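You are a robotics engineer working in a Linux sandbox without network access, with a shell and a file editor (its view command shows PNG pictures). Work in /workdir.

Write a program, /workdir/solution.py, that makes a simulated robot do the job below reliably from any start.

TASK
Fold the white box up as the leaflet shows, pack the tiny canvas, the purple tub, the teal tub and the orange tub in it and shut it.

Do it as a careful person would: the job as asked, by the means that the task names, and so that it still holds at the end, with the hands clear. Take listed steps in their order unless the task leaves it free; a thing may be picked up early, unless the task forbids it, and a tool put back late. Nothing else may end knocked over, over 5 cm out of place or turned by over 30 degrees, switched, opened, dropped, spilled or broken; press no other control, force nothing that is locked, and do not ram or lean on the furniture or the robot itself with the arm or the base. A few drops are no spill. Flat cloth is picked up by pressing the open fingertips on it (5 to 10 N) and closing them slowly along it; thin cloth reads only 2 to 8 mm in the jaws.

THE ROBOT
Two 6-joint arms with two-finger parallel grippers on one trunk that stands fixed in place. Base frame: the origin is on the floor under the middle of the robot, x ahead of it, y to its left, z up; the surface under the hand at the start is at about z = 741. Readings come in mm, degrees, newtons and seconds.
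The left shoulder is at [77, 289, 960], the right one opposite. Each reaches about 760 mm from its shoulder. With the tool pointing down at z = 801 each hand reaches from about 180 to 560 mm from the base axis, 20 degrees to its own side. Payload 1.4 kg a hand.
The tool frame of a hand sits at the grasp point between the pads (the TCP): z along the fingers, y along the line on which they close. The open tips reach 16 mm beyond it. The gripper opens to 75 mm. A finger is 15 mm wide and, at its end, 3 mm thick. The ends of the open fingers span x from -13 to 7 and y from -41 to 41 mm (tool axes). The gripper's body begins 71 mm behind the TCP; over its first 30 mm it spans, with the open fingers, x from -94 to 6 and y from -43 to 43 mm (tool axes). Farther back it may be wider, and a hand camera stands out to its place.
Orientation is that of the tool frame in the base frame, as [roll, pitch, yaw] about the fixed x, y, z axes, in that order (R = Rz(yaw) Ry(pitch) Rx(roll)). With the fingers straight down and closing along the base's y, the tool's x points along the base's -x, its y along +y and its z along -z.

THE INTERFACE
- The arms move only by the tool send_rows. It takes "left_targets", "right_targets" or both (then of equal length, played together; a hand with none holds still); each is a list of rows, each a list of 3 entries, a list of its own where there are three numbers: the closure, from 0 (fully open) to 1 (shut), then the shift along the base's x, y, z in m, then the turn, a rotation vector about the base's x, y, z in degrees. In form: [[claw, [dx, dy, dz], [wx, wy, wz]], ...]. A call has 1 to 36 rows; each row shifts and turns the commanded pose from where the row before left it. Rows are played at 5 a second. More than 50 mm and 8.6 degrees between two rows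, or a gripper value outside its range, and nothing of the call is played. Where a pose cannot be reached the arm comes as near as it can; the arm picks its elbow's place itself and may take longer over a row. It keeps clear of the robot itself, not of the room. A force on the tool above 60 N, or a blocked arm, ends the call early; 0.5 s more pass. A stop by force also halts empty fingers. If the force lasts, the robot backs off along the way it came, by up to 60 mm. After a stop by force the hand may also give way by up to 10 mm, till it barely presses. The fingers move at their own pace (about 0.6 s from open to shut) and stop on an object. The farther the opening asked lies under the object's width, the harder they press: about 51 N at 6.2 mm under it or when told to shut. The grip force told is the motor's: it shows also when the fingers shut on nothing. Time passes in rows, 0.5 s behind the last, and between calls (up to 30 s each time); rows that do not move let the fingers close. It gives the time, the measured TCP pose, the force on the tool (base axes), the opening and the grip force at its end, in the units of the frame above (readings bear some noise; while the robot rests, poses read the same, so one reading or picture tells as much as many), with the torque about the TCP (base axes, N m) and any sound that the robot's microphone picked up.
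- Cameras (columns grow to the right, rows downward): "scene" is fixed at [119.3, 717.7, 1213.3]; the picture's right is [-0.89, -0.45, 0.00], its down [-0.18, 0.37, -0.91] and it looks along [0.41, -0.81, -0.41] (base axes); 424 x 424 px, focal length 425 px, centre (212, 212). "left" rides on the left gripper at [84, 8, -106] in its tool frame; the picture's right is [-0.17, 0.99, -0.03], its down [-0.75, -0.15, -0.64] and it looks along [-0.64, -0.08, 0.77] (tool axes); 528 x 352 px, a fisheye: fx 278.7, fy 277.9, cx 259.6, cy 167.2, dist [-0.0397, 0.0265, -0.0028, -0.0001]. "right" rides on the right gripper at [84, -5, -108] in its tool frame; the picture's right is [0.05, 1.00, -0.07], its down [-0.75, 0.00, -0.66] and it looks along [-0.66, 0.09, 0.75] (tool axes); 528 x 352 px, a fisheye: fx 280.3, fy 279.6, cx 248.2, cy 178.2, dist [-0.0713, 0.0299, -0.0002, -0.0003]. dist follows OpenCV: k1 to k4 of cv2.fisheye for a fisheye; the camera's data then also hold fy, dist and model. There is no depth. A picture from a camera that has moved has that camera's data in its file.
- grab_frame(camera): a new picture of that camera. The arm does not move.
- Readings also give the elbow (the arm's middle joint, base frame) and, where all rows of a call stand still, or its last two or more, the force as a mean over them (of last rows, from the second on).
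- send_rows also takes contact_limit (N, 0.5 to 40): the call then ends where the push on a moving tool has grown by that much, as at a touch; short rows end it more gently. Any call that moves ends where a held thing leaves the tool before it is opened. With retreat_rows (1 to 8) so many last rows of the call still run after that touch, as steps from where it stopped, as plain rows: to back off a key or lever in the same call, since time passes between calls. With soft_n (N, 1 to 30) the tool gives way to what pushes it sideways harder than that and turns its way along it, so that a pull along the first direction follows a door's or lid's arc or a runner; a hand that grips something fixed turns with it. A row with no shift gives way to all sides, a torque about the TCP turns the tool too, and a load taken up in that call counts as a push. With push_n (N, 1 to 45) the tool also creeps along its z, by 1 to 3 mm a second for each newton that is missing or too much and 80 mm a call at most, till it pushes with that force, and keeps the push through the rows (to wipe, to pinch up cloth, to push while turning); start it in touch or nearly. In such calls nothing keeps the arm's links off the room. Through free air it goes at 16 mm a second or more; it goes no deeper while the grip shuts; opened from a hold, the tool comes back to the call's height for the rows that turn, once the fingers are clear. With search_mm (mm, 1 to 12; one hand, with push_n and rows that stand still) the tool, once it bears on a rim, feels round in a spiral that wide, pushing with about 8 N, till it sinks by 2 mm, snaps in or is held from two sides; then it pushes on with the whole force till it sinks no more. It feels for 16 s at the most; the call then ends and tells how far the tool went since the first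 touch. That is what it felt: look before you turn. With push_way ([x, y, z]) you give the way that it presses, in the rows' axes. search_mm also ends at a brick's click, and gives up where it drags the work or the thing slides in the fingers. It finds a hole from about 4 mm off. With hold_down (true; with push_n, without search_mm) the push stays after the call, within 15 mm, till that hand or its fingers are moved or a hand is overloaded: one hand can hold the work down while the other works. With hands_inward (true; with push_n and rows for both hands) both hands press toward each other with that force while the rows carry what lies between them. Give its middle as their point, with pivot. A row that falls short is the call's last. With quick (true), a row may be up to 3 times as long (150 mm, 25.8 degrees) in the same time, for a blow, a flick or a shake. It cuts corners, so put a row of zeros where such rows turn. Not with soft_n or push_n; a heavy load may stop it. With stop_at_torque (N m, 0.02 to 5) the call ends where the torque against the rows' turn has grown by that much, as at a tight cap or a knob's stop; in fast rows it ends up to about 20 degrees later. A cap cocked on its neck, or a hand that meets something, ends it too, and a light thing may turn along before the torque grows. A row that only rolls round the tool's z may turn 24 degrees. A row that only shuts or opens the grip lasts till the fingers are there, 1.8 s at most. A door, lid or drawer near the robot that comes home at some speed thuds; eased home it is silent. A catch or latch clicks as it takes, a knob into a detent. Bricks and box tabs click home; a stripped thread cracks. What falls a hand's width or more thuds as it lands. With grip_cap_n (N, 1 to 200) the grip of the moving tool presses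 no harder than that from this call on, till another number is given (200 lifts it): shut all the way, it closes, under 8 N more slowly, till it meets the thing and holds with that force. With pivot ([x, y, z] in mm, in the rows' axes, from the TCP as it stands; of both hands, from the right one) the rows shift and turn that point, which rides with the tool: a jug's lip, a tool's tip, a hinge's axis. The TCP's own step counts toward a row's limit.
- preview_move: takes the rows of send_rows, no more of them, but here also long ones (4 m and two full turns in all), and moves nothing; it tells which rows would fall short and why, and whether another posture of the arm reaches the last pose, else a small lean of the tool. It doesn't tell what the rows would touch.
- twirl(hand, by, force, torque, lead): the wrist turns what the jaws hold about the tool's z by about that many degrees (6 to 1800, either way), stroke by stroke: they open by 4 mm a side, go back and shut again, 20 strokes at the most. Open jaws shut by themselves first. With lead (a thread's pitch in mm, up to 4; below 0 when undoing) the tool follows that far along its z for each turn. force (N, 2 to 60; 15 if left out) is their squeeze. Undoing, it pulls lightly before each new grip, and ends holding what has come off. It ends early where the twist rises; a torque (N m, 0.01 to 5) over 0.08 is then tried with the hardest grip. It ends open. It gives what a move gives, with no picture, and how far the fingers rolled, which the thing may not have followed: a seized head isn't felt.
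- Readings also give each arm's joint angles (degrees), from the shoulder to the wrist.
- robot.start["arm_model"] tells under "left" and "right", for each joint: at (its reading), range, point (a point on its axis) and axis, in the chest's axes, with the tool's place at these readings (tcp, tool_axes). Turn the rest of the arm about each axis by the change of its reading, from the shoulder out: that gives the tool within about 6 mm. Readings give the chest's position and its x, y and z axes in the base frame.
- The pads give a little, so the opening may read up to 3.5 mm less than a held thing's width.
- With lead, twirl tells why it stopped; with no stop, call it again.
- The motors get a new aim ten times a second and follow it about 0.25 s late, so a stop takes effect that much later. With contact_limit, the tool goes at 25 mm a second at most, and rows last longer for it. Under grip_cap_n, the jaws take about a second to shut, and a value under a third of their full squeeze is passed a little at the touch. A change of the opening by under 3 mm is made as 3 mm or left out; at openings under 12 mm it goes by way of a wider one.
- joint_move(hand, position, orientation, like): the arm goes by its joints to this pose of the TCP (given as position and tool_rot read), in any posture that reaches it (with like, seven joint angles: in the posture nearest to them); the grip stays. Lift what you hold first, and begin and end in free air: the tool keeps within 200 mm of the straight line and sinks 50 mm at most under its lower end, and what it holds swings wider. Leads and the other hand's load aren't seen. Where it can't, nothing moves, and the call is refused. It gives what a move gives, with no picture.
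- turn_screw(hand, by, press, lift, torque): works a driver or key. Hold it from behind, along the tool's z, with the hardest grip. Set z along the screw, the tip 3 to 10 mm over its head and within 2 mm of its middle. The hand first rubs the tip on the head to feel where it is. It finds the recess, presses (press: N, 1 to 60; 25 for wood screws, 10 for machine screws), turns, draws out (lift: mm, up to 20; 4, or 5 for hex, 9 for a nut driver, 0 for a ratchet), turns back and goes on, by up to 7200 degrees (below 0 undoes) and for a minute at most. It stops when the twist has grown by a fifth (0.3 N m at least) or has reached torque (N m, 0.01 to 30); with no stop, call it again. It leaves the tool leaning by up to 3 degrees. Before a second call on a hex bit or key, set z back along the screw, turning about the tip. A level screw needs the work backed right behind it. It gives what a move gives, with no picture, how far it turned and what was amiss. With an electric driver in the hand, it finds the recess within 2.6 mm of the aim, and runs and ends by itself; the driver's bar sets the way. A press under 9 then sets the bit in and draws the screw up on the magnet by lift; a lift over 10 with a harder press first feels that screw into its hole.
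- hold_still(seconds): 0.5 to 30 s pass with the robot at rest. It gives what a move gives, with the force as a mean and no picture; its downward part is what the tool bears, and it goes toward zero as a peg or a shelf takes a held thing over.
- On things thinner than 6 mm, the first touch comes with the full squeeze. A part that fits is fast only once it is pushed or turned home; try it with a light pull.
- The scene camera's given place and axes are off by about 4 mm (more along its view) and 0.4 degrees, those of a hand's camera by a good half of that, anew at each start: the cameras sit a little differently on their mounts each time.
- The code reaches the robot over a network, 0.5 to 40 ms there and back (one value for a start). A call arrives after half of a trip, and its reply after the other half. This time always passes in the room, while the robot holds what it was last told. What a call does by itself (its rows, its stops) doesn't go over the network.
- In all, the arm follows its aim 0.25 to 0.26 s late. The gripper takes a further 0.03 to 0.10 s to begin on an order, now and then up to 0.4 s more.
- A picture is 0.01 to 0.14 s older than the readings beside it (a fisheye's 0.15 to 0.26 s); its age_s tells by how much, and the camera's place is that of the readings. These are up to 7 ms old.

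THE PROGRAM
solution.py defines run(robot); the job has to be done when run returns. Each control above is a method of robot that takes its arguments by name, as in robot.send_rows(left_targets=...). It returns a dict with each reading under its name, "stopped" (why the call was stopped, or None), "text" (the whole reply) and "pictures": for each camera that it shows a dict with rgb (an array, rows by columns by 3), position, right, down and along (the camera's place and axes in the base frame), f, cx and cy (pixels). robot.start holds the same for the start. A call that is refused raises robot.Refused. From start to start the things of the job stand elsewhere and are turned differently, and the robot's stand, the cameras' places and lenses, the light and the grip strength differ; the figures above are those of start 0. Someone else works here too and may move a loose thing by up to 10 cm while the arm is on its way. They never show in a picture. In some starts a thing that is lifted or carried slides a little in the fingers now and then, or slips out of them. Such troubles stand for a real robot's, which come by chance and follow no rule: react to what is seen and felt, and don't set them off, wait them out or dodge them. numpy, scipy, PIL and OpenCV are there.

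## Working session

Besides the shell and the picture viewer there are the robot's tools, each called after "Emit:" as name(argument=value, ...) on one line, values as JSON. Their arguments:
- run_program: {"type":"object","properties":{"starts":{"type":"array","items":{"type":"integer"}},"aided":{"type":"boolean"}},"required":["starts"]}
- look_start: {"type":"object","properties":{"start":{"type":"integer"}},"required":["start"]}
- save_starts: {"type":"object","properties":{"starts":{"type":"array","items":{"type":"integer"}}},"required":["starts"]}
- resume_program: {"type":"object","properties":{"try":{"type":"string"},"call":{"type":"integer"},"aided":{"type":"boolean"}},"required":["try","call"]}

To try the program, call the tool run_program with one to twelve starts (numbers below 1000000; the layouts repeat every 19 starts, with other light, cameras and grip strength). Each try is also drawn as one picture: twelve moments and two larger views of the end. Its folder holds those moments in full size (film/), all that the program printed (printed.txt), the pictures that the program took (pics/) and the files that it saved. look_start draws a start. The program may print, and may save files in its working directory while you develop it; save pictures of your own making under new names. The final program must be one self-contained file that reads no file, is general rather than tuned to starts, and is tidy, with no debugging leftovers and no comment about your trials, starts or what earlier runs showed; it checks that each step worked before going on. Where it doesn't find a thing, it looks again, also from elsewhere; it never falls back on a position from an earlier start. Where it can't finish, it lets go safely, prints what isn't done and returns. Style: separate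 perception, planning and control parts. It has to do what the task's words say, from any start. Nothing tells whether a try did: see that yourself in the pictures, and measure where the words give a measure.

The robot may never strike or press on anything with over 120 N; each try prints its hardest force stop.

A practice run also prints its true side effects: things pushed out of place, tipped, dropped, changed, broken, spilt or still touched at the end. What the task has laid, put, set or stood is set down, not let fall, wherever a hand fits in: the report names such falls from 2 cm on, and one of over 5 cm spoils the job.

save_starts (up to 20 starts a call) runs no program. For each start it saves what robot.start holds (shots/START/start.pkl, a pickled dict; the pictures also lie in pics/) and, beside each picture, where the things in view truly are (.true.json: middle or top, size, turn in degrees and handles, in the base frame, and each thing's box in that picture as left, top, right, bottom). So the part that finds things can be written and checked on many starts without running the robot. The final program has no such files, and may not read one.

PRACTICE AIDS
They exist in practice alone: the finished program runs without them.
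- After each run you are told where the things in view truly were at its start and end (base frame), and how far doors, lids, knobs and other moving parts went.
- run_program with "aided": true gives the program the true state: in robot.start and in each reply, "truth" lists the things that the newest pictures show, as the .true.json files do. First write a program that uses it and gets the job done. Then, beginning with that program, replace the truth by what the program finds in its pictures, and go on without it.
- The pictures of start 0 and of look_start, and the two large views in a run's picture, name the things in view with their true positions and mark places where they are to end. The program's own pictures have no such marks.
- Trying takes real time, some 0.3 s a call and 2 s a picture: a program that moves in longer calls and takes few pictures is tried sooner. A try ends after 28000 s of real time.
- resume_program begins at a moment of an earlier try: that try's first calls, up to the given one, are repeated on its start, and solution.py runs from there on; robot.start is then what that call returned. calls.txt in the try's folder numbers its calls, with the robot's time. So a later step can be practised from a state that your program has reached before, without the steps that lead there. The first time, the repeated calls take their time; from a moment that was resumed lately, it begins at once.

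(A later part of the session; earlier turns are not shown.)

Emit:
run_program(starts=[40,41,43,45,48,51,53,54,57,58,59,64], aided=true)

```text
start 40: the program ran to its end; ended at 1152 s after 677 calls; force stops 3, the hardest at 82 N; side effects: none; picture: runs/081_start40/film.png
truly, at the start (base frame, mm): white box middle [409.0, 265.0, 750.0], turned -171.0 degrees; tiny canvas middle [602.0, -67.0, 758.0], turned -103.0 degrees; white box inside top [409.0, 264.0, 751.0], turned -171.0 degrees; purple tub middle [611.0, 159.0, 765.0], turned -58.0 degrees; teal tub middle [610.0, 218.0, 765.0], turned -6.0 degrees; orange tub middle [647.0, 41.0, 765.0], turned 143.0 degrees; white box right side middle [298.0, 248.0, 750.0], turned to -0.0 degrees (shut 90.0, open 0.0); white box right front ear middle [282.0, 354.0, 750.0], turned to -0.0 degrees (shut 90.0, open 0.0); white box front wall middle [393.0, 370.0, 750.0], turned to -0.0 degrees (shut 90.0, open 0.0); white box wall top middle [388.0, 398.0, 750.0], turned to -0.0 degrees (shut 90.0, open 0.0); white box inner wall middle [384.0, 425.0, 750.0], turned to -0.0 degrees (shut 90.0, open 0.0); white box right back ear middle [314.0, 144.0, 750.0], turned to 0.0 degrees (shut 90.0, open 0.0); white box back wall middle [424.0, 160.0, 750.0], turned to -0.0 degrees (shut 90.0, open 0.0); white box left side middle [519.0, 282.0, 750.0], turned to -0.0 degrees (shut 90.0, open 0.0); white box left front ear middle [503.0, 387.0, 750.0], turned to -0.0 degrees (shut 90.0, open 0.0); white box left back ear middle [535.0, 178.0, 750.0], turned to 0.0 degrees (shut 90.0, open 0.0)
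truly, at the end (base frame, mm): white box wall top middle [381.0, 173.0, 803.0], turned to 84.1 degrees (shut 90.0, open 0.0); white box front wall middle [381.0, 175.0, 777.0], turned to 89.5 degrees (shut 90.0, open 0.0); white box inner wall middle [381.0, 170.0, 777.0], turned to 95.1 degrees (shut 90.0, open 0.0); white box back wall middle [381.0, 16.0, 777.0], turned to 90.4 degrees (shut 90.0, open 0.0); white box lid middle [381.0, 92.0, 799.0], turned to 91.9 degrees (shut 90.0, open 0.0); white box left side middle [467.0, 96.0, 777.0], turned to 89.4 degrees (shut 90.0, open 0.0); white box right side middle [295.0, 95.0, 777.0], turned to 89.9 degrees (shut 90.0, open 0.0); leaflet middle [810.0, -50.0, 882.0], turned -86.0 degrees
truly, parts that move: white box right side turns from 90 (shut) to 0 (open) degrees: -0 at the start, -0 to 152.9 on the way, 89.9 at the end; white box right front ear turns from 90 (shut) to 0 (open) degrees: -0 at the start, -27.5 to 158.4 on the way, 89.6 at the end; white box front wall turns from 90 (shut) to 0 (open) degrees: -0 at the start, -0.7 to 90.5 on the way, 89.5 at the end; white box wall top turns from 90 (shut) to 0 (open) degrees: -0 at the start, -0 to 88.2 on the way, 84.1 at the end; white box inner wall turns from 90 (shut) to 0 (open) degrees: -0 at the start, -0.2 to 126.2 on the way, 95.1 at the end; white box right back ear turns from 90 (shut) to 0 (open) degrees: 0 at the start, -27.7 to 164.5 on the way, 90.3 at the end; white box back wall turns from 90 (shut) to 0 (open) degrees: -0 at the start, -2 to 90.6 on the way, 90.4 at the end; white box left side turns from 90 (shut) to 0 (open) degrees: -0 at the start, -0 to 152.9 on the way, 89.4 at the end

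start 41: the program ran to its end; ended at 1094 s after 623 calls; force stops 0; side effects: none; picture: runs/081_start41/film.png
truly, at the start (base frame, mm): white box middle [322.0, -57.0, 735.0], turned -162.0 degrees; tiny canvas middle [544.0, -168.0, 742.0], turned 15.0 degrees; white box inside top [322.0, -58.0, 736.0], turned -162.0 degrees; purple tub middle [587.0, 81.0, 750.0], turned -107.0 degrees; teal tub middle [559.0, 154.0, 750.0], turned 160.0 degrees; orange tub middle [515.0, -113.0, 750.0], turned 165.0 degrees; white box inner wall middle [272.0, 98.0, 735.0], turned to -0.0 degrees (shut 90.0, open 0.0); white box wall top middle [281.0, 71.0, 735.0], turned to -0.0 degrees (shut 90.0, open 0.0); white box front wall middle [290.0, 44.0, 735.0], turned to -0.0 degrees (shut 90.0, open 0.0); white box left front ear middle [396.0, 79.0, 735.0], turned to -0.0 degrees (shut 90.0, open 0.0); white box right front ear middle [183.0, 11.0, 735.0], turned to -0.0 degrees (shut 90.0, open 0.0); white box left side middle [429.0, -22.0, 735.0], turned to -0.0 degrees (shut 90.0, open 0.0); white box right side middle [215.0, -91.0, 735.0], turned to -0.0 degrees (shut 90.0, open 0.0); white box right lid wing middle [288.0, -289.0, 735.0], turned to 0.0 degrees (shut 90.0, open 0.0); white box back wall middle [354.0, -157.0, 735.0], turned to -0.0 degrees (shut 90.0, open 0.0); white box lid flap middle [415.0, -348.0, 735.0], turned to 0.0 degrees (shut 90.0, open 0.0)
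truly, at the end (base frame, mm): white box middle [369.0, 60.0, 735.0], turned -180.0 degrees; tiny canvas middle [532.0, -402.0, 742.0], turned -12.0 degrees; white box inside top [369.0, 59.0, 736.0], turned -180.0 degrees; purple tub middle [587.0, 81.0, 750.0], turned -107.0 degrees; teal tub middle [556.0, 222.0, 750.0], turned -178.0 degrees; orange tub middle [555.0, -303.0, 750.0], turned -23.0 degrees; white box right back ear middle [308.0, -17.0, 764.0], turned to 90.3 degrees (shut 90.0, open 0.0); white box left back ear middle [428.0, -17.0, 761.0], turned to 89.3 degrees (shut 90.0, open 0.0); white box back wall middle [369.0, -46.0, 735.0], turned to 0.0 degrees (shut 90.0, open 0.0); white box right side middle [280.0, 60.0, 761.0], turned to 82.8 degrees (shut 90.0, open 0.0); white box left side middle [455.0, 60.0, 761.0], turned to 89.3 degrees (shut 90.0, open 0.0); white box inner wall middle [369.0, 176.0, 777.0], turned to 38.1 degrees (shut 90.0, open 0.0); white box right front ear middle [309.0, 139.0, 764.0], turned to 86.5 degrees (shut 90.0, open 0.0); white box wall top middle [369.0, 190.0, 753.0], turned to 65.9 degrees (shut 90.0, open 0.0); white box left front ear middle [426.0, 140.0, 761.0], turned to 85.6 degrees (shut 90.0, open 0.0); white box front wall middle [369.0, 165.0, 743.0], turned to 17.8 degrees (shut 90.0, open 0.0)
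truly, parts that move: white box inner wall turns from 90 (shut) to 0 (open) degrees: -0 at the start, -0.1 to 136 on the way, 38.1 at the end; white box wall top turns from 90 (shut) to 0 (open) degrees: -0 at the start, -0.9 to 120 on the way, 65.9 at the end; white box front wall turns from 90 (shut) to 0 (open) degrees: -0 at the start, -0.1 to 90.5 on the way, 17.8 at the end; white box left front ear turns from 90 (shut) to 0 (open) degrees: -0 at the start, -36.2 to 153.5 on the way, 85.6 at the end; white box right front ear turns from 90 (shut) to 0 (open) degrees: -0 at the start, -60.9 to 157.9 on the way, 86.5 at the end; white box left side turns from 90 (shut) to 0 (open) degrees: -0 at the start, -0 to 154.8 on the way, 89.3 at the end; white box right side turns from 90 (shut) to 0 (open) degrees: -0 at the start, -0 to 161 on the way, 82.8 at the end; white box right lid wing turns from 90 (shut) to 0 (open) degrees: 0 at the start, 0 to 0.2 on the way, 0.2 at the end

start 43: the program ran to its end; ended at 1338 s after 807 calls; force stops 0; side effects: none; picture: runs/081_start43/film.png
truly, at the start (base frame, mm): white box middle [395.0, 99.0, 734.0], turned -165.0 degrees; tiny canvas middle [591.0, -111.0, 743.0], turned -126.0 degrees; white box inside top [395.0, 97.0, 735.0], turned -165.0 degrees; purple tub middle [626.0, 175.0, 749.0], turned 56.0 degrees; teal tub middle [604.0, 59.0, 749.0], turned 13.0 degrees; orange tub middle [513.0, 269.0, 749.0], turned -127.0 degrees; white box wall top middle [360.0, 228.0, 734.0], turned to -0.0 degrees (shut 90.0, open 0.0); white box inner wall middle [353.0, 255.0, 734.0], turned to -0.0 degrees (shut 90.0, open 0.0); white box front wall middle [368.0, 201.0, 734.0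], turned to -0.0 degrees (shut 90.0, open 0.0); white box right lid wing middle [350.0, -132.0, 734.0], turned to 0.0 degrees (shut 90.0, open 0.0); white box right back ear middle [314.0, -32.0, 734.0], turned to 0.0 degrees (shut 90.0, open 0.0); white box right front ear middle [259.0, 173.0, 734.0], turned to -0.0 degrees (shut 90.0, open 0.0); white box lid middle [448.0, -102.0, 734.0], turned to -0.0 degrees (shut 90.0, open 0.0); white box back wall middle [422.0, -3.0, 734.0], turned to -0.0 degrees (shut 90.0, open 0.0); white box left front ear middle [475.0, 230.0, 734.0], turned to -0.0 degrees (shut 90.0, open 0.0); white box right side middle [286.0, 70.0, 734.0], turned to -0.0 degrees (shut 90.0, open 0.0)
truly, at the end (base frame, mm): white box wall top middle [378.0, 162.0, 786.0], turned to 85.0 degrees (shut 90.0, open 0.0); white box back wall middle [382.0, 4.0, 760.0], turned to 87.7 degrees (shut 90.0, open 0.0); white box front wall middle [378.0, 165.0, 760.0], turned to 89.5 degrees (shut 90.0, open 0.0); white box lid flap middle [378.0, 156.0, 765.0], turned to 87.9 degrees (shut 90.0, open 0.0); white box lid middle [380.0, 79.0, 786.0], turned to 91.9 degrees (shut 90.0, open 0.0); white box right lid wing middle [298.0, 81.0, 766.0], turned to 90.7 degrees (shut 90.0, open 0.0); white box right side middle [294.0, 82.0, 760.0], turned to 89.8 degrees (shut 90.0, open 0.0); white box left side middle [466.0, 87.0, 760.0], turned to 89.9 degrees (shut 90.0, open 0.0); leaflet middle [801.0, -84.0, 865.0], turned -87.0 degrees
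truly, parts that move: white box wall top turns from 90 (shut) to 0 (open) degrees: -0 at the start, -0.9 to 90.2 on the way, 85 at the end; white box inner wall turns from 90 (shut) to 0 (open) degrees: -0 at the start, -0.1 to 135.7 on the way, 94.2 at the end; white box front wall turns from 90 (shut) to 0 (open) degrees: -0 at the start, -0.2 to 90.5 on the way, 89.5 at the end; white box right lid wing turns from 90 (shut) to 0 (open) degrees: 0 at the start, 0 to 165.1 on the way, 90.7 at the end; white box right back ear turns from 90 (shut) to 0 (open) degrees: 0 at the start, -27.8 to 165 on the way, 89.5 at the end; white box right front ear turns from 90 (shut) to 0 (open) degrees: -0 at the start, -27.6 to 157.9 on the way, 89.6 at the end; white box lid turns from 90 (shut) to 0 (open) degrees: -0 at the start, -50.6 to 93.9 on the way, 91.9 at the end; white box back wall turns from 90 (shut) to 0 (open) degrees: -0 at the start, -2.1 to 90.6 on the way, 87.7 at the end

start 45: the program ran to its end; ended at 1240 s after 685 calls; force stops 0; side effects: none; picture: runs/081_start45/film.png
truly, at the start (base frame, mm): white box middle [257.0, -149.0, 743.0], turned 143.0 degrees; tiny canvas middle [497.0, -185.0, 751.0], turned 129.0 degrees; white box inside top [257.0, -150.0, 744.0], turned 143.0 degrees; purple tub middle [473.0, 0.0, 756.0], turned -131.0 degrees; teal tub middle [590.0, 111.0, 756.0], turned -110.0 degrees; orange tub middle [528.0, 29.0, 756.0], turned -56.0 degrees; white box left side middle [347.0, -217.0, 743.0], turned to -0.0 degrees (shut 90.0, open 0.0); white box front wall middle [321.0, -65.0, 743.0], turned to -0.0 degrees (shut 90.0, open 0.0); white box back wall middle [194.0, -234.0, 743.0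], turned to -0.0 degrees (shut 90.0, open 0.0); white box left front ear middle [411.0, -132.0, 743.0], turned to -0.0 degrees (shut 90.0, open 0.0); white box wall top middle [338.0, -42.0, 743.0], turned to -0.0 degrees (shut 90.0, open 0.0); white box left back ear middle [283.0, -300.0, 743.0], turned to 0.0 degrees (shut 90.0, open 0.0); white box right side middle [168.0, -82.0, 743.0], turned to -0.0 degrees (shut 90.0, open 0.0); white box inner wall middle [355.0, -20.0, 743.0], turned to -0.0 degrees (shut 90.0, open 0.0); white box right front ear middle [233.0, 3.0, 743.0], turned to -0.0 degrees (shut 90.0, open 0.0); white box lid middle [132.0, -315.0, 743.0], turned to -0.0 degrees (shut 90.0, open 0.0)
truly, at the end (base frame, mm): white box wall top middle [364.0, 180.0, 795.0], turned to 84.1 degrees (shut 90.0, open 0.0); white box front wall middle [364.0, 182.0, 769.0], turned to 89.5 degrees (shut 90.0, open 0.0); white box lid flap middle [364.0, 173.0, 773.0], turned to 87.7 degrees (shut 90.0, open 0.0); white box inner wall middle [364.0, 177.0, 770.0], turned to 95.1 degrees (shut 90.0, open 0.0); white box back wall middle [364.0, 22.0, 769.0], turned to 87.7 degrees (shut 90.0, open 0.0); white box lid middle [364.0, 97.0, 795.0], turned to 92.1 degrees (shut 90.0, open 0.0); white box left side middle [451.0, 102.0, 769.0], turned to 89.5 degrees (shut 90.0, open 0.0); white box right side middle [278.0, 102.0, 769.0], turned to 89.5 degrees (shut 90.0, open 0.0); leaflet middle [675.0, -235.0, 874.0], turned -102.0 degrees
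truly, parts that move: white box left side turns from 90 (shut) to 0 (open) degrees: -0 at the start, -0 to 157.2 on the way, 89.5 at the end; white box front wall turns from 90 (shut) to 0 (open) degrees: -0 at the start, -0.1 to 90.5 on the way, 89.5 at the end; white box back wall turns from 90 (shut) to 0 (open) degrees: -0 at the start, -3.2 to 90.6 on the way, 87.7 at the end; white box left front ear turns from 90 (shut) to 0 (open) degrees: -0 at the start, -43.4 to 150.5 on the way, 89.6 at the end; white box wall top turns from 90 (shut) to 0 (open) degrees: -0 at the start, -0 to 89.3 on the way, 84.1 at the end; white box left back ear turns from 90 (shut) to 0 (open) degrees: 0 at the start, -44 to 148.3 on the way, 91.4 at the end; white box right side turns from 90 (shut) to 0 (open) degrees: -0 at the start, -0 to 157.2 on the way, 89.5 at the end; white box inner wall turns from 90 (shut) to 0 (open) degrees: -0 at the start, -0 to 129.5 on the way, 95.1 at the end

start 48: the program ran to its end; ended at 453 s after 230 calls; force stops 2, the hardest at 71 N; side effects: the hand isn't clear of kit box; picture: runs/081_start48/film.png
truly, at the start (base frame, mm): white box middle [406.0, 57.0, 734.0], turned 169.0 degrees; tiny canvas middle [622.0, -292.0, 742.0], turned -85.0 degrees; white box inside top [406.0, 56.0, 735.0], turned 169.0 degrees; purple tub middle [734.0, 182.0, 747.0], turned 44.0 degrees; teal tub middle [651.0, -168.0, 747.0], turned -59.0 degrees; orange tub middle [608.0, -65.0, 747.0], turned 19.0 degrees; white box right side middle [297.0, 79.0, 734.0], turned to -0.0 degrees (shut 90.0, open 0.0); white box lid flap middle [347.0, -243.0, 734.0], turned to 0.0 degrees (shut 90.0, open 0.0); white box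 lid middle [366.0, -147.0, 734.0], turned to 0.0 degrees (shut 90.0, open 0.0); white box right front ear middle [318.0, 183.0, 734.0], turned to -0.0 degrees (shut 90.0, open 0.0); white box left lid wing middle [466.0, -170.0, 734.0], turned to 0.0 degrees (shut 90.0, open 0.0); white box front wall middle [427.0, 161.0, 734.0], turned to -0.0 degrees (shut 90.0, open 0.0); white box right back ear middle [276.0, -24.0, 734.0], turned to 0.0 degrees (shut 90.0, open 0.0); white box wall top middle [433.0, 189.0, 734.0], turned to -0.0 degrees (shut 90.0, open 0.0); white box right lid wing middle [264.0, -130.0, 734.0], turned to 0.0 degrees (shut 90.0, open 0.0); white box inner wall middle [438.0, 216.0, 734.0], turned to -0.0 degrees (shut 90.0, open 0.0)
truly, at the end (base frame, mm): white box middle [383.0, 53.0, 734.0], turned 176.0 degrees; tiny canvas middle [523.0, -353.0, 742.0], turned 174.0 degrees; white box inside top [383.0, 52.0, 735.0], turned 176.0 degrees; purple tub middle [617.0, 187.0, 747.0], turned 42.0 degrees; teal tub middle [611.0, -186.0, 747.0], turned -60.0 degrees; orange tub middle [586.0, -102.0, 747.0], turned 16.0 degrees; white box left side middle [493.0, 46.0, 744.0], turned to 21.5 degrees (shut 90.0, open 0.0); white box front wall middle [391.0, 159.0, 734.0], turned to 0.0 degrees (shut 90.0, open 0.0); white box back wall middle [376.0, -52.0, 734.0], turned to 0.0 degrees (shut 90.0, open 0.0); white box left front ear middle [500.0, 152.0, 744.0], turned to 0.4 degrees (shut 90.0, open 0.0); white box wall top middle [393.0, 187.0, 734.0], turned to -0.0 degrees (shut 90.0, open 0.0); white box left back ear middle [485.0, -59.0, 744.0], turned to 1.2 degrees (shut 90.0, open 0.0); white box right side middle [271.0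, 61.0, 734.0], turned to 0.2 degrees (shut 90.0, open 0.0); white box inner wall middle [395.0, 215.0, 734.0], turned to -0.0 degrees (shut 90.0, open 0.0); white box right front ear middle [279.0, 167.0, 734.0], turned to 0.1 degrees (shut 90.0, open 0.0); white box right back ear middle [264.0, -43.0, 735.0], turned to 1.1 degrees (shut 90.0, open 0.0)
truly, parts that move: white box right side turns from 90 (shut) to 0 (open) degrees: -0 at the start, -0 to 0.2 on the way, 0.2 at the end; white box lid flap turns from 90 (shut) to 0 (open) degrees: 0 at the start, 0 to 0.1 on the way, 0.1 at the end; white box lid turns from 90 (shut) to 0 (open) degrees: 0 at the start, 0 to 0 on the way, -0 at the end; white box right front ear turns from 90 (shut) to 0 (open) degrees: -0 at the start, -0 to 0.2 on the way, 0.1 at the end; white box left lid wing turns from 90 (shut) to 0 (open) degrees: 0 at the start, 0 to 0.2 on the way, 0.2 at the end; white box front wall turns from 90 (shut) to 0 (open) degrees: -0 at the start, -0 to 0.4 on the way, 0 at the end; white box right back ear turns from 90 (shut) to 0 (open) degrees: 0 at the start, 0 to 1.1 on the way, 1.1 at the end; white box wall top turns from 90 (shut) to 0 (open) degrees: -0 at the start, -0.1 to -0 on the way, -0 at the end

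start 51: the program ran to its end; ended at 1127 s after 670 calls; force stops 0; side effects: none; picture: runs/081_start51/film.png
truly, at the start (base frame, mm): white box middle [336.0, -132.0, 738.0], turned 169.0 degrees; tiny canvas middle [482.0, -311.0, 746.0], turned 100.0 degrees; white box inside top [336.0, -133.0, 739.0], turned 169.0 degrees; purple tub middle [513.0, -143.0, 752.0], turned -162.0 degrees; teal tub middle [426.0, 111.0, 752.0], turned 161.0 degrees; orange tub middle [538.0, -57.0, 752.0], turned 62.0 degrees; white box back wall middle [316.0, -236.0, 738.0], turned to -0.0 degrees (shut 90.0, open 0.0); white box inner wall middle [367.0, 27.0, 738.0], turned to -0.0 degrees (shut 90.0, open 0.0); white box wall top middle [362.0, 0.0, 738.0], turned to -0.0 degrees (shut 90.0, open 0.0); white box lid middle [297.0, -336.0, 738.0], turned to 0.0 degrees (shut 90.0, open 0.0); white box front wall middle [356.0, -28.0, 738.0], turned to -0.0 degrees (shut 90.0, open 0.0); white box right back ear middle [207.0, -214.0, 738.0], turned to 0.0 degrees (shut 90.0, open 0.0); white box right front ear middle [247.0, -6.0, 738.0], turned to -0.0 degrees (shut 90.0, open 0.0); white box right lid wing middle [195.0, -320.0, 738.0], turned to 0.0 degrees (shut 90.0, open 0.0); white box left back ear middle [426.0, -256.0, 738.0], turned to 0.0 degrees (shut 90.0, open 0.0); white box left lid wing middle [397.0, -359.0, 738.0], turned to 0.0 degrees (shut 90.0, open 0.0)
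truly, at the end (base frame, mm): white box wall top middle [356.0, 133.0, 791.0], turned to 84.3 degrees (shut 90.0, open 0.0); white box front wall middle [356.0, 135.0, 764.0], turned to 89.5 degrees (shut 90.0, open 0.0); white box back wall middle [357.0, -25.0, 764.0], turned to 88.0 degrees (shut 90.0, open 0.0); white box inner wall middle [356.0, 130.0, 765.0], turned to 94.9 degrees (shut 90.0, open 0.0); white box lid middle [357.0, 50.0, 788.0], turned to 93.6 degrees (shut 90.0, open 0.0); white box right side middle [271.0, 55.0, 764.0], turned to 90.0 degrees (shut 90.0, open 0.0); white box left side middle [443.0, 56.0, 764.0], turned to 89.4 degrees (shut 90.0, open 0.0); leaflet middle [690.0, -202.0, 870.0], turned -98.0 degrees
truly, parts that move: white box back wall turns from 90 (shut) to 0 (open) degrees: -0 at the start, -2.1 to 90.5 on the way, 88 at the end; white box inner wall turns from 90 (shut) to 0 (open) degrees: -0 at the start, -0.3 to 136.1 on the way, 94.9 at the end; white box wall top turns from 90 (shut) to 0 (open) degrees: -0 at the start, -0 to 88.4 on the way, 84.3 at the end; white box lid turns from 90 (shut) to 0 (open) degrees: 0 at the start, -50.8 to 93.7 on the way, 93.6 at the end; white box front wall turns from 90 (shut) to 0 (open) degrees: -0 at the start, -0.1 to 90.6 on the way, 89.5 at the end; white box right back ear turns from 90 (shut) to 0 (open) degrees: 0 at the start, -35.4 to 165.9 on the way, 89.5 at the end; white box right front ear turns from 90 (shut) to 0 (open) degrees: -0 at the start, -34.8 to 158.1 on the way, 89.6 at the end; white box right lid wing turns from 90 (shut) to 0 (open) degrees: 0 at the start, 0 to 162.4 on the way, 89.6 at the end

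start 53: the program ran to its end; ended at 1316 s after 802 calls; force stops 0; side effects: none; picture: runs/081_start53/film.png
truly, at the start (base frame, mm): white box middle [472.0, 23.0, 744.0], turned 175.0 degrees; tiny canvas middle [656.0, 30.0, 752.0], turned -28.0 degrees; white box inside top [472.0, 22.0, 745.0], turned 175.0 degrees; purple tub middle [658.0, -52.0, 758.0], turned 112.0 degrees; teal tub middle [659.0, -138.0, 758.0], turned -110.0 degrees; orange tub middle [662.0, 207.0, 758.0], turned -11.0 degrees; white box right front ear middle [370.0, 138.0, 744.0], turned to -0.0 degrees (shut 90.0, open 0.0); white box right side middle [360.0, 32.0, 744.0], turned to -0.0 degrees (shut 90.0, open 0.0); white box right back ear middle [352.0, -73.0, 744.0], turned to 0.0 degrees (shut 90.0, open 0.0); white box front wall middle [481.0, 128.0, 744.0], turned to -0.0 degrees (shut 90.0, open 0.0); white box wall top middle [483.0, 156.0, 744.0], turned to -0.0 degrees (shut 90.0, open 0.0); white box right lid wing middle [352.0, -179.0, 744.0], turned to 0.0 degrees (shut 90.0, open 0.0); white box inner wall middle [486.0, 184.0, 744.0], turned to -0.0 degrees (shut 90.0, open 0.0); white box back wall middle [463.0, -83.0, 744.0], turned to -0.0 degrees (shut 90.0, open 0.0); white box lid middle [455.0, -184.0, 744.0], turned to 0.0 degrees (shut 90.0, open 0.0); white box left front ear middle [592.0, 120.0, 744.0], turned to -0.0 degrees (shut 90.0, open 0.0)
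truly, at the end (base frame, mm): white box wall top middle [373.0, 159.0, 796.0], turned to 84.0 degrees (shut 90.0, open 0.0); white box back wall middle [378.0, 1.0, 770.0], turned to 87.8 degrees (shut 90.0, open 0.0); white box front wall middle [373.0, 161.0, 770.0], turned to 89.5 degrees (shut 90.0, open 0.0); white box inner wall middle [373.0, 156.0, 771.0], turned to 95.2 degrees (shut 90.0, open 0.0); white box lid middle [375.0, 76.0, 793.0], turned to 94.2 degrees (shut 90.0, open 0.0); white box right lid wing middle [292.0, 76.0, 773.0], turned to 88.6 degrees (shut 90.0, open 0.0); white box right side middle [289.0, 78.0, 770.0], turned to 89.6 degrees (shut 90.0, open 0.0); white box left side middle [461.0, 84.0, 770.0], turned to 89.6 degrees (shut 90.0, open 0.0)
truly, parts that move: white box right front ear turns from 90 (shut) to 0 (open) degrees: -0 at the start, -24.3 to 157.4 on the way, 89.6 at the end; white box right side turns from 90 (shut) to 0 (open) degrees: -0 at the start, -0 to 151 on the way, 89.6 at the end; white box right back ear turns from 90 (shut) to 0 (open) degrees: 0 at the start, -24.7 to 164.9 on the way, 89.5 at the end; white box front wall turns from 90 (shut) to 0 (open) degrees: -0 at the start, -0.1 to 90.5 on the way, 89.5 at the end; white box wall top turns from 90 (shut) to 0 (open) degrees: -0 at the start, -0 to 88.9 on the way, 84 at the end; white box right lid wing turns from 90 (shut) to 0 (open) degrees: 0 at the start, 0 to 158.2 on the way, 88.6 at the end; white box inner wall turns from 90 (shut) to 0 (open) degrees: -0 at the start, -0.1 to 134.6 on the way, 95.2 at the end; white box back wall turns from 90 (shut) to 0 (open) degrees: -0 at the start, -2.1 to 90.5 on the way, 87.8 at the end

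start 54: the program ran to its end; ended at 1084 s after 620 calls; force stops 2, the hardest at 60 N; side effects: none; picture: runs/081_start54/film.png
truly, at the start (base frame, mm): white box middle [272.0, 103.0, 744.0], turned 180.0 degrees; tiny canvas middle [488.0, -49.0, 751.0], turned 84.0 degrees; white box inside top [272.0, 102.0, 745.0], turned 180.0 degrees; purple tub middle [498.0, 31.0, 758.0], turned -117.0 degrees; teal tub middle [476.0, 125.0, 758.0], turned -47.0 degrees; orange tub middle [506.0, -223.0, 758.0], turned 93.0 degrees; white box left front ear middle [385.0, 209.0, 744.0], turned to -0.0 degrees (shut 90.0, open 0.0); white box front wall middle [273.0, 209.0, 744.0], turned to -0.0 degrees (shut 90.0, open 0.0); white box left side middle [384.0, 102.0, 744.0], turned to -0.0 degrees (shut 90.0, open 0.0); white box wall top middle [273.0, 237.0, 744.0], turned to -0.0 degrees (shut 90.0, open 0.0); white box inner wall middle [273.0, 265.0, 744.0], turned to -0.0 degrees (shut 90.0, open 0.0); white box lid middle [271.0, -105.0, 744.0], turned to 0.0 degrees (shut 90.0, open 0.0); white box left back ear middle [383.0, -3.0, 744.0], turned to 0.0 degrees (shut 90.0, open 0.0); white box right front ear middle [161.0, 210.0, 744.0], turned to -0.0 degrees (shut 90.0, open 0.0); white box right lid wing middle [168.0, -108.0, 744.0], turned to 0.0 degrees (shut 90.0, open 0.0); white box back wall middle [272.0, -3.0, 744.0], turned to -0.0 degrees (shut 90.0, open 0.0)
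truly, at the end (base frame, mm): white box middle [372.0, 62.0, 744.0], turned -180.0 degrees; tiny canvas middle [480.0, -391.0, 751.0], turned -13.0 degrees; white box inside top [372.0, 61.0, 745.0], turned -180.0 degrees; purple tub middle [554.0, 235.0, 758.0], turned 42.0 degrees; orange tub middle [525.0, -296.0, 758.0], turned 114.0 degrees; white box right lid wing middle [270.0, -150.0, 748.0], turned to 10.7 degrees (shut 90.0, open 0.0); white box lid middle [372.0, -146.0, 744.0], turned to 0.0 degrees (shut 90.0, open 0.0); white box lid flap middle [372.0, -233.0, 763.0], turned to 59.8 degrees (shut 90.0, open 0.0); white box wall top middle [372.0, 139.0, 796.0], turned to 87.3 degrees (shut 90.0, open 0.0); white box right back ear middle [313.0, -16.0, 770.0], turned to 89.5 degrees (shut 90.0, open 0.0); white box back wall middle [372.0, -44.0, 744.0], turned to -0.0 degrees (shut 90.0, open 0.0); white box inner wall middle [372.0, 136.0, 771.0], turned to 91.9 degrees (shut 90.0, open 0.0); white box front wall middle [372.0, 142.0, 770.0], turned to 89.5 degrees (shut 90.0, open 0.0); white box left front ear middle [429.0, 139.0, 770.0], turned to 89.6 degrees (shut 90.0, open 0.0); white box right side middle [286.0, 62.0, 770.0], turned to 89.2 degrees (shut 90.0, open 0.0); white box left side middle [458.0, 62.0, 770.0], turned to 89.6 degrees (shut 90.0, open 0.0)
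truly, parts that move: white box left front ear turns from 90 (shut) to 0 (open) degrees: -0 at the start, -38.6 to 149.1 on the way, 89.6 at the end; white box front wall turns from 90 (shut) to 0 (open) degrees: -0 at the start, -0.1 to 90.5 on the way, 89.5 at the end; white box left side turns from 90 (shut) to 0 (open) degrees: -0 at the start, -0 to 155.7 on the way, 89.6 at the end; white box wall top turns from 90 (shut) to 0 (open) degrees: -0 at the start, -0.1 to 89 on the way, 87.3 at the end; white box inner wall turns from 90 (shut) to 0 (open) degrees: -0 at the start, -0.1 to 126.2 on the way, 91.9 at the end; white box lid turns from 90 (shut) to 0 (open) degrees: 0 at the start, -0.2 to 0.3 on the way, 0 at the end; white box left back ear turns from 90 (shut) to 0 (open) degrees: 0 at the start, -39.3 to 151.1 on the way, 86 at the end; white box right front ear turns from 90 (shut) to 0 (open) degrees: -0 at the start, -33.8 to 158.1 on the way, 89.6 at the end

start 57: the program ran to its end; ended at 1104 s after 662 calls; force stops 0; side effects: none; picture: runs/081_start57/film.png
truly, at the start (base frame, mm): white box middle [419.0, 14.0, 742.0], turned -178.0 degrees; tiny canvas middle [610.0, 36.0, 750.0], turned 74.0 degrees; white box inside top [419.0, 13.0, 743.0], turned -178.0 degrees; purple tub middle [638.0, -117.0, 756.0], turned -65.0 degrees; teal tub middle [729.0, 181.0, 756.0], turned -159.0 degrees; orange tub middle [679.0, -1.0, 756.0], turned 34.0 degrees; white box right front ear middle [304.0, 117.0, 742.0], turned to -0.0 degrees (shut 90.0, open 0.0); white box right back ear middle [310.0, -94.0, 742.0], turned to 0.0 degrees (shut 90.0, open 0.0); white box right side middle [307.0, 11.0, 742.0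], turned to -0.0 degrees (shut 90.0, open 0.0); white box wall top middle [415.0, 148.0, 742.0], turned to -0.0 degrees (shut 90.0, open 0.0); white box front wall middle [416.0, 120.0, 742.0], turned to -0.0 degrees (shut 90.0, open 0.0); white box inner wall middle [414.0, 176.0, 742.0], turned to -0.0 degrees (shut 90.0, open 0.0); white box right lid wing middle [322.0, -200.0, 742.0], turned to 0.0 degrees (shut 90.0, open 0.0); white box back wall middle [422.0, -92.0, 742.0], turned to -0.0 degrees (shut 90.0, open 0.0); white box lid middle [424.0, -194.0, 742.0], turned to 0.0 degrees (shut 90.0, open 0.0); white box left front ear middle [527.0, 124.0, 742.0], turned to -0.0 degrees (shut 90.0, open 0.0)
truly, at the end (base frame, mm): white box wall top middle [360.0, 164.0, 794.0], turned to 84.4 degrees (shut 90.0, open 0.0); white box front wall middle [360.0, 166.0, 768.0], turned to 89.5 degrees (shut 90.0, open 0.0); white box inner wall middle [360.0, 161.0, 769.0], turned to 94.8 degrees (shut 90.0, open 0.0); white box back wall middle [374.0, 7.0, 768.0], turned to 90.0 degrees (shut 90.0, open 0.0); white box lid middle [367.0, 83.0, 791.0], turned to 92.3 degrees (shut 90.0, open 0.0); white box left side middle [453.0, 94.0, 768.0], turned to 89.4 degrees (shut 90.0, open 0.0); white box right side middle [281.0, 79.0, 768.0], turned to 89.4 degrees (shut 90.0, open 0.0)
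truly, parts that move: white box right front ear turns from 90 (shut) to 0 (open) degrees: -0 at the start, -27.6 to 157.4 on the way, 89.6 at the end; white box right back ear turns from 90 (shut) to 0 (open) degrees: 0 at the start, -28.1 to 164.2 on the way, 90.1 at the end; white box right side turns from 90 (shut) to 0 (open) degrees: -0 at the start, -0 to 153 on the way, 89.4 at the end; white box wall top turns from 90 (shut) to 0 (open) degrees: -0 at the start, -0.1 to 88.1 on the way, 84.4 at the end; white box front wall turns from 90 (shut) to 0 (open) degrees: -0 at the start, -1.1 to 90.5 on the way, 89.5 at the end; white box inner wall turns from 90 (shut) to 0 (open) degrees: -0 at the start, -0.1 to 127.1 on the way, 94.8 at the end; white box right lid wing turns from 90 (shut) to 0 (open) degrees: 0 at the start, 0 to 157.7 on the way, 89.8 at the end; white box back wall turns from 90 (shut) to 0 (open) degrees: -0 at the start, -3.2 to 90.5 on the way, 90 at the end

start 58: the program ran to its end; ended at 1065 s after 653 calls; force stops 0; side effects: none; picture: runs/081_start58/film.png
truly, at the start (base frame, mm): white box middle [263.0, 86.0, 751.0], turned -176.0 degrees; tiny canvas middle [532.0, -3.0, 758.0], turned -102.0 degrees; white box inside top [263.0, 84.0, 752.0], turned -176.0 degrees; purple tub middle [451.0, 254.0, 764.0], turned -33.0 degrees; teal tub middle [555.0, -86.0, 764.0], turned -154.0 degrees; orange tub middle [428.0, 118.0, 764.0], turned 31.0 degrees; white box left front ear middle [366.0, 200.0, 751.0], turned to -0.0 degrees (shut 90.0, open 0.0); white box lid middle [279.0, -122.0, 751.0], turned to 0.0 degrees (shut 90.0, open 0.0); white box left lid wing middle [382.0, -117.0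, 751.0], turned to 0.0 degrees (shut 90.0, open 0.0); white box front wall middle [255.0, 191.0, 751.0], turned to -0.0 degrees (shut 90.0, open 0.0); white box wall top middle [253.0, 219.0, 751.0], turned to -0.0 degrees (shut 90.0, open 0.0); white box back wall middle [271.0, -20.0, 751.0], turned to -0.0 degrees (shut 90.0, open 0.0); white box inner wall middle [250.0, 247.0, 751.0], turned to -0.0 degrees (shut 90.0, open 0.0); white box left back ear middle [382.0, -11.0, 751.0], turned to 0.0 degrees (shut 90.0, open 0.0); white box left side middle [375.0, 94.0, 751.0], turned to -0.0 degrees (shut 90.0, open 0.0); white box lid flap middle [286.0, -219.0, 751.0], turned to 0.0 degrees (shut 90.0, open 0.0)
truly, at the end (base frame, mm): white box wall top middle [358.0, 160.0, 803.0], turned to 86.0 degrees (shut 90.0, open 0.0); white box front wall middle [358.0, 162.0, 777.0], turned to 89.5 degrees (shut 90.0, open 0.0); white box lid flap middle [358.0, 154.0, 783.0], turned to 88.2 degrees (shut 90.0, open 0.0); white box back wall middle [358.0, 2.0, 777.0], turned to 87.7 degrees (shut 90.0, open 0.0); white box lid middle [358.0, 77.0, 804.0], turned to 91.5 degrees (shut 90.0, open 0.0); white box right lid wing middle [276.0, 80.0, 784.0], turned to 90.7 degrees (shut 90.0, open 0.0); white box left side middle [445.0, 82.0, 777.0], turned to 89.4 degrees (shut 90.0, open 0.0); white box right side middle [272.0, 82.0, 777.0], turned to 89.5 degrees (shut 90.0, open 0.0); leaflet middle [700.0, 72.0, 883.0], turned -78.0 degrees
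truly, parts that move: white box left front ear turns from 90 (shut) to 0 (open) degrees: -0 at the start, -29.9 to 149.2 on the way, 89.6 at the end; white box lid turns from 90 (shut) to 0 (open) degrees: 0 at the start, -50.5 to 91.8 on the way, 91.5 at the end; white box left lid wing turns from 90 (shut) to 0 (open) degrees: 0 at the start, 0 to 159.2 on the way, 90.2 at the end; white box front wall turns from 90 (shut) to 0 (open) degrees: -0 at the start, -1.1 to 90.5 on the way, 89.5 at the end; white box wall top turns from 90 (shut) to 0 (open) degrees: -0 at the start, -0 to 90.1 on the way, 86 at the end; white box back wall turns from 90 (shut) to 0 (open) degrees: -0 at the start, -9 to 90.5 on the way, 87.7 at the end; white box inner wall turns from 90 (shut) to 0 (open) degrees: -0 at the start, -0 to 127.2 on the way, 93.2 at the end; white box left back ear turns from 90 (shut) to 0 (open) degrees: 0 at the start, -30.2 to 152.1 on the way, 89.5 at the end

start 59: the program ran to its end; ended at 1331 s after 811 calls; force stops 0; side effects: none; picture: runs/081_start59/film.png
truly, at the start (base frame, mm): white box middle [409.0, 265.0, 750.0], turned -171.0 degrees; tiny canvas middle [602.0, -67.0, 758.0], turned -103.0 degrees; white box inside top [409.0, 264.0, 751.0], turned -171.0 degrees; purple tub middle [611.0, 159.0, 765.0], turned -58.0 degrees; teal tub middle [610.0, 218.0, 765.0], turned -6.0 degrees; orange tub middle [647.0, 41.0, 765.0], turned 143.0 degrees; white box right side middle [298.0, 248.0, 750.0], turned to -0.0 degrees (shut 90.0, open 0.0); white box right back ear middle [314.0, 144.0, 750.0], turned to 0.0 degrees (shut 90.0, open 0.0); white box back wall middle [424.0, 160.0, 750.0], turned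 to -0.0 degrees (shut 90.0, open 0.0); white box front wall middle [393.0, 369.0, 750.0], turned to -0.0 degrees (shut 90.0, open 0.0); white box right front ear middle [282.0, 353.0, 750.0], turned to -0.0 degrees (shut 90.0, open 0.0); white box wall top middle [389.0, 397.0, 750.0], turned to -0.0 degrees (shut 90.0, open 0.0); white box left side middle [519.0, 282.0, 750.0], turned to -0.0 degrees (shut 90.0, open 0.0); white box inner wall middle [384.0, 425.0, 750.0], turned to -0.0 degrees (shut 90.0, open 0.0); white box left back ear middle [535.0, 178.0, 750.0], turned to 0.0 degrees (shut 90.0, open 0.0); white box lid middle [440.0, 59.0, 750.0], turned to 0.0 degrees (shut 90.0, open 0.0)
truly, at the end (base frame, mm): white box wall top middle [379.0, 155.0, 803.0], turned to 85.8 degrees (shut 90.0, open 0.0); white box back wall middle [384.0, -2.0, 777.0], turned to 89.0 degrees (shut 90.0, open 0.0); white box front wall middle [379.0, 158.0, 777.0], turned to 89.5 degrees (shut 90.0, open 0.0); white box inner wall middle [379.0, 152.0, 777.0], turned to 93.4 degrees (shut 90.0, open 0.0); white box lid middle [382.0, 73.0, 799.0], turned to 93.3 degrees (shut 90.0, open 0.0); white box right lid wing middle [299.0, 74.0, 779.0], turned to 90.5 degrees (shut 90.0, open 0.0); white box left side middle [468.0, 80.0, 777.0], turned to 89.4 degrees (shut 90.0, open 0.0); white box right side middle [295.0, 75.0, 777.0], turned to 89.5 degrees (shut 90.0, open 0.0); leaflet middle [810.0, -51.0, 882.0], turned -86.0 degrees
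truly, parts that move: white box right side turns from 90 (shut) to 0 (open) degrees: -0 at the start, -0 to 159.9 on the way, 89.5 at the end; white box right back ear turns from 90 (shut) to 0 (open) degrees: 0 at the start, -57.2 to 161.2 on the way, 89.5 at the end; white box back wall turns from 90 (shut) to 0 (open) degrees: -0 at the start, -9.1 to 90.6 on the way, 89 at the end; white box front wall turns from 90 (shut) to 0 (open) degrees: -0 at the start, -1.4 to 90.5 on the way, 89.5 at the end; white box right front ear turns from 90 (shut) to 0 (open) degrees: -0 at the start, -55.4 to 157.9 on the way, 89.6 at the end; white box wall top turns from 90 (shut) to 0 (open) degrees: -0 at the start, -1.5 to 90.6 on the way, 85.8 at the end; white box left side turns from 90 (shut) to 0 (open) degrees: -0 at the start, -0 to 164.4 on the way, 89.4 at the end; white box inner wall turns from 90 (shut) to 0 (open) degrees: -0 at the start, -0.1 to 128 on the way, 93.4 at the end

start 64: the program ran to its end; ended at 1041 s after 629 calls; force stops 0; side effects: none; picture: runs/081_start64/film.png
truly, at the start (base frame, mm): white box middle [257.0, -149.0, 743.0], turned 143.0 degrees; tiny canvas middle [497.0, -185.0, 751.0], turned 129.0 degrees; white box inside top [257.0, -150.0, 744.0], turned 143.0 degrees; purple tub middle [473.0, 0.0, 756.0], turned -131.0 degrees; teal tub middle [590.0, 111.0, 756.0], turned -110.0 degrees; orange tub middle [528.0, 29.0, 756.0], turned -56.0 degrees; white box left side middle [347.0, -217.0, 743.0], turned to -0.0 degrees (shut 90.0, open 0.0); white box left back ear middle [283.0, -300.0, 743.0], turned to 0.0 degrees (shut 90.0, open 0.0); white box left front ear middle [411.0, -132.0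, 743.0], turned to -0.0 degrees (shut 90.0, open 0.0); white box inner wall middle [355.0, -20.0, 743.0], turned to -0.0 degrees (shut 90.0, open 0.0); white box right front ear middle [233.0, 3.0, 743.0], turned to -0.0 degrees (shut 90.0, open 0.0); white box back wall middle [194.0, -234.0, 743.0], turned to -0.0 degrees (shut 90.0, open 0.0); white box wall top middle [338.0, -42.0, 743.0], turned to -0.0 degrees (shut 90.0, open 0.0); white box front wall middle [321.0, -65.0, 743.0], turned to -0.0 degrees (shut 90.0, open 0.0); white box left lid wing middle [212.0, -380.0, 743.0], turned to 0.0 degrees (shut 90.0, open 0.0); white box right side middle [168.0, -82.0, 743.0], turned to -0.0 degrees (shut 90.0, open 0.0)
truly, at the end (base frame, mm): white box wall top middle [367.0, 170.0, 795.0], turned to 84.8 degrees (shut 90.0, open 0.0); white box front wall middle [367.0, 173.0, 769.0], turned to 89.5 degrees (shut 90.0, open 0.0); white box lid flap middle [367.0, 164.0, 773.0], turned to 87.7 degrees (shut 90.0, open 0.0); white box inner wall middle [367.0, 168.0, 770.0], turned to 94.3 degrees (shut 90.0, open 0.0); white box back wall middle [369.0, 12.0, 769.0], turned to 87.7 degrees (shut 90.0, open 0.0); white box lid middle [368.0, 87.0, 795.0], turned to 92.2 degrees (shut 90.0, open 0.0); white box left side middle [454.0, 94.0, 769.0], turned to 89.6 degrees (shut 90.0, open 0.0); white box right side middle [281.0, 92.0, 769.0], turned to 89.5 degrees (shut 90.0, open 0.0); leaflet middle [675.0, -235.0, 874.0], turned -102.0 degrees
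truly, parts that move: white box left side turns from 90 (shut) to 0 (open) degrees: -0 at the start, -0 to 157 on the way, 89.6 at the end; white box left back ear turns from 90 (shut) to 0 (open) degrees: 0 at the start, -36.6 to 153.6 on the way, 89.5 at the end; white box left front ear turns from 90 (shut) to 0 (open) degrees: -0 at the start, -36.2 to 147.6 on the way, 89.6 at the end; white box inner wall turns from 90 (shut) to 0 (open) degrees: -0 at the start, -0.1 to 128.6 on the way, 94.3 at the end; white box right front ear turns from 90 (shut) to 0 (open) degrees: -0 at the start, -30.7 to 157.2 on the way, 89.6 at the end; white box back wall turns from 90 (shut) to 0 (open) degrees: -0 at the start, -8.6 to 90.5 on the way, 87.7 at the end; white box wall top turns from 90 (shut) to 0 (open) degrees: -0 at the start, -0.1 to 89.4 on the way, 84.8 at the end; white box front wall turns from 90 (shut) to 0 (open) degrees: -0 at the start, -1.3 to 90.5 on the way, 89.5 at the end
```

```bash
cd /workdir/dev && ls ../runs | tail -15 && wc -c ../src/* && W=500 ./F 81 41
```

```text
079_start55
079_start56
080_start41
081_start40
081_start41
081_start43
081_start45
081_start48
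081_start51
081_start53
081_start54
081_start57
081_start58
081_start59
081_start64
  2517 ../src/a_geom.py
  8499 ../src/b_arm.py
  7588 ../src/c_box.py
  6079 ../src/d_control.py
 20496 ../src/e_sight.py
  7425 ../src/f_things.py
  5822 ../src/g_plan.py
  7433 ../src/h_layout.py
 10489 ../src/i_folds.py
 34764 ../src/j_job.py
111112 total
== 41
fold_first_side #89 t172 | * fs r 0 0 48 | s27 329,-56/18 | !! fold first side: the edge of the far side could not be caught crease:1818 catch:1797 | SEARCHBOX | s30 304,-68/22 | * fs l -45 0 48 | s33 304,-68/22 | s36 304,-68/22 fs=6 | s39 304,-68/22 fs=21 | s42 304,-68/22 fs=44 
fold_sides #210 t404 | * ns l 0 12 44 | s60 374,58/1 | catch8 | #224 ['stopped in row 17 (left hand): the arm was blocked; the commanded pose is now the measured one'] | !! fold sides: a move ended early: stopped in row 17 (left hand): the arm was blocked; the commanded pose is now the measured one crease:1827 move:456 move_both:460 play:466 send:537 | SEARCHBOX | s63 376,60/0 ns=0(+20) | * ns l 0 24 48 | s66 376,60/0 | s69 376,60/0 ns=39 | s72 377,60/0 ns=77 nfe=-9(+9) nbe=-9(+8) | * fs l 0 12 
fold_front #419 t752 | s117 374,60/0 | * top l -35 0 28 | s120 374,60/0 | !! HARD #455 k120 -5,-1,47 0,0,21 | !! fold front: the tabs of the front wall did not click home | SEARCHBOX | s126 374,60/0 e1,5 front=52(-49) inner=115(-98) | s129 374,60/0 e1,5 front=52(-49) inner=115(-98) | * top l -35 0 28 | s132 374,60/0 e1,6 front=52(-49) inner=115(-98) | !! fold front: the tabs of the front wall did not click home | SEARCHBOX | s135 374,60/0 e0,4 front=17(+9) inner=104(-13) | s138 374,60/0 e1,4 fro
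GAVE UP
```

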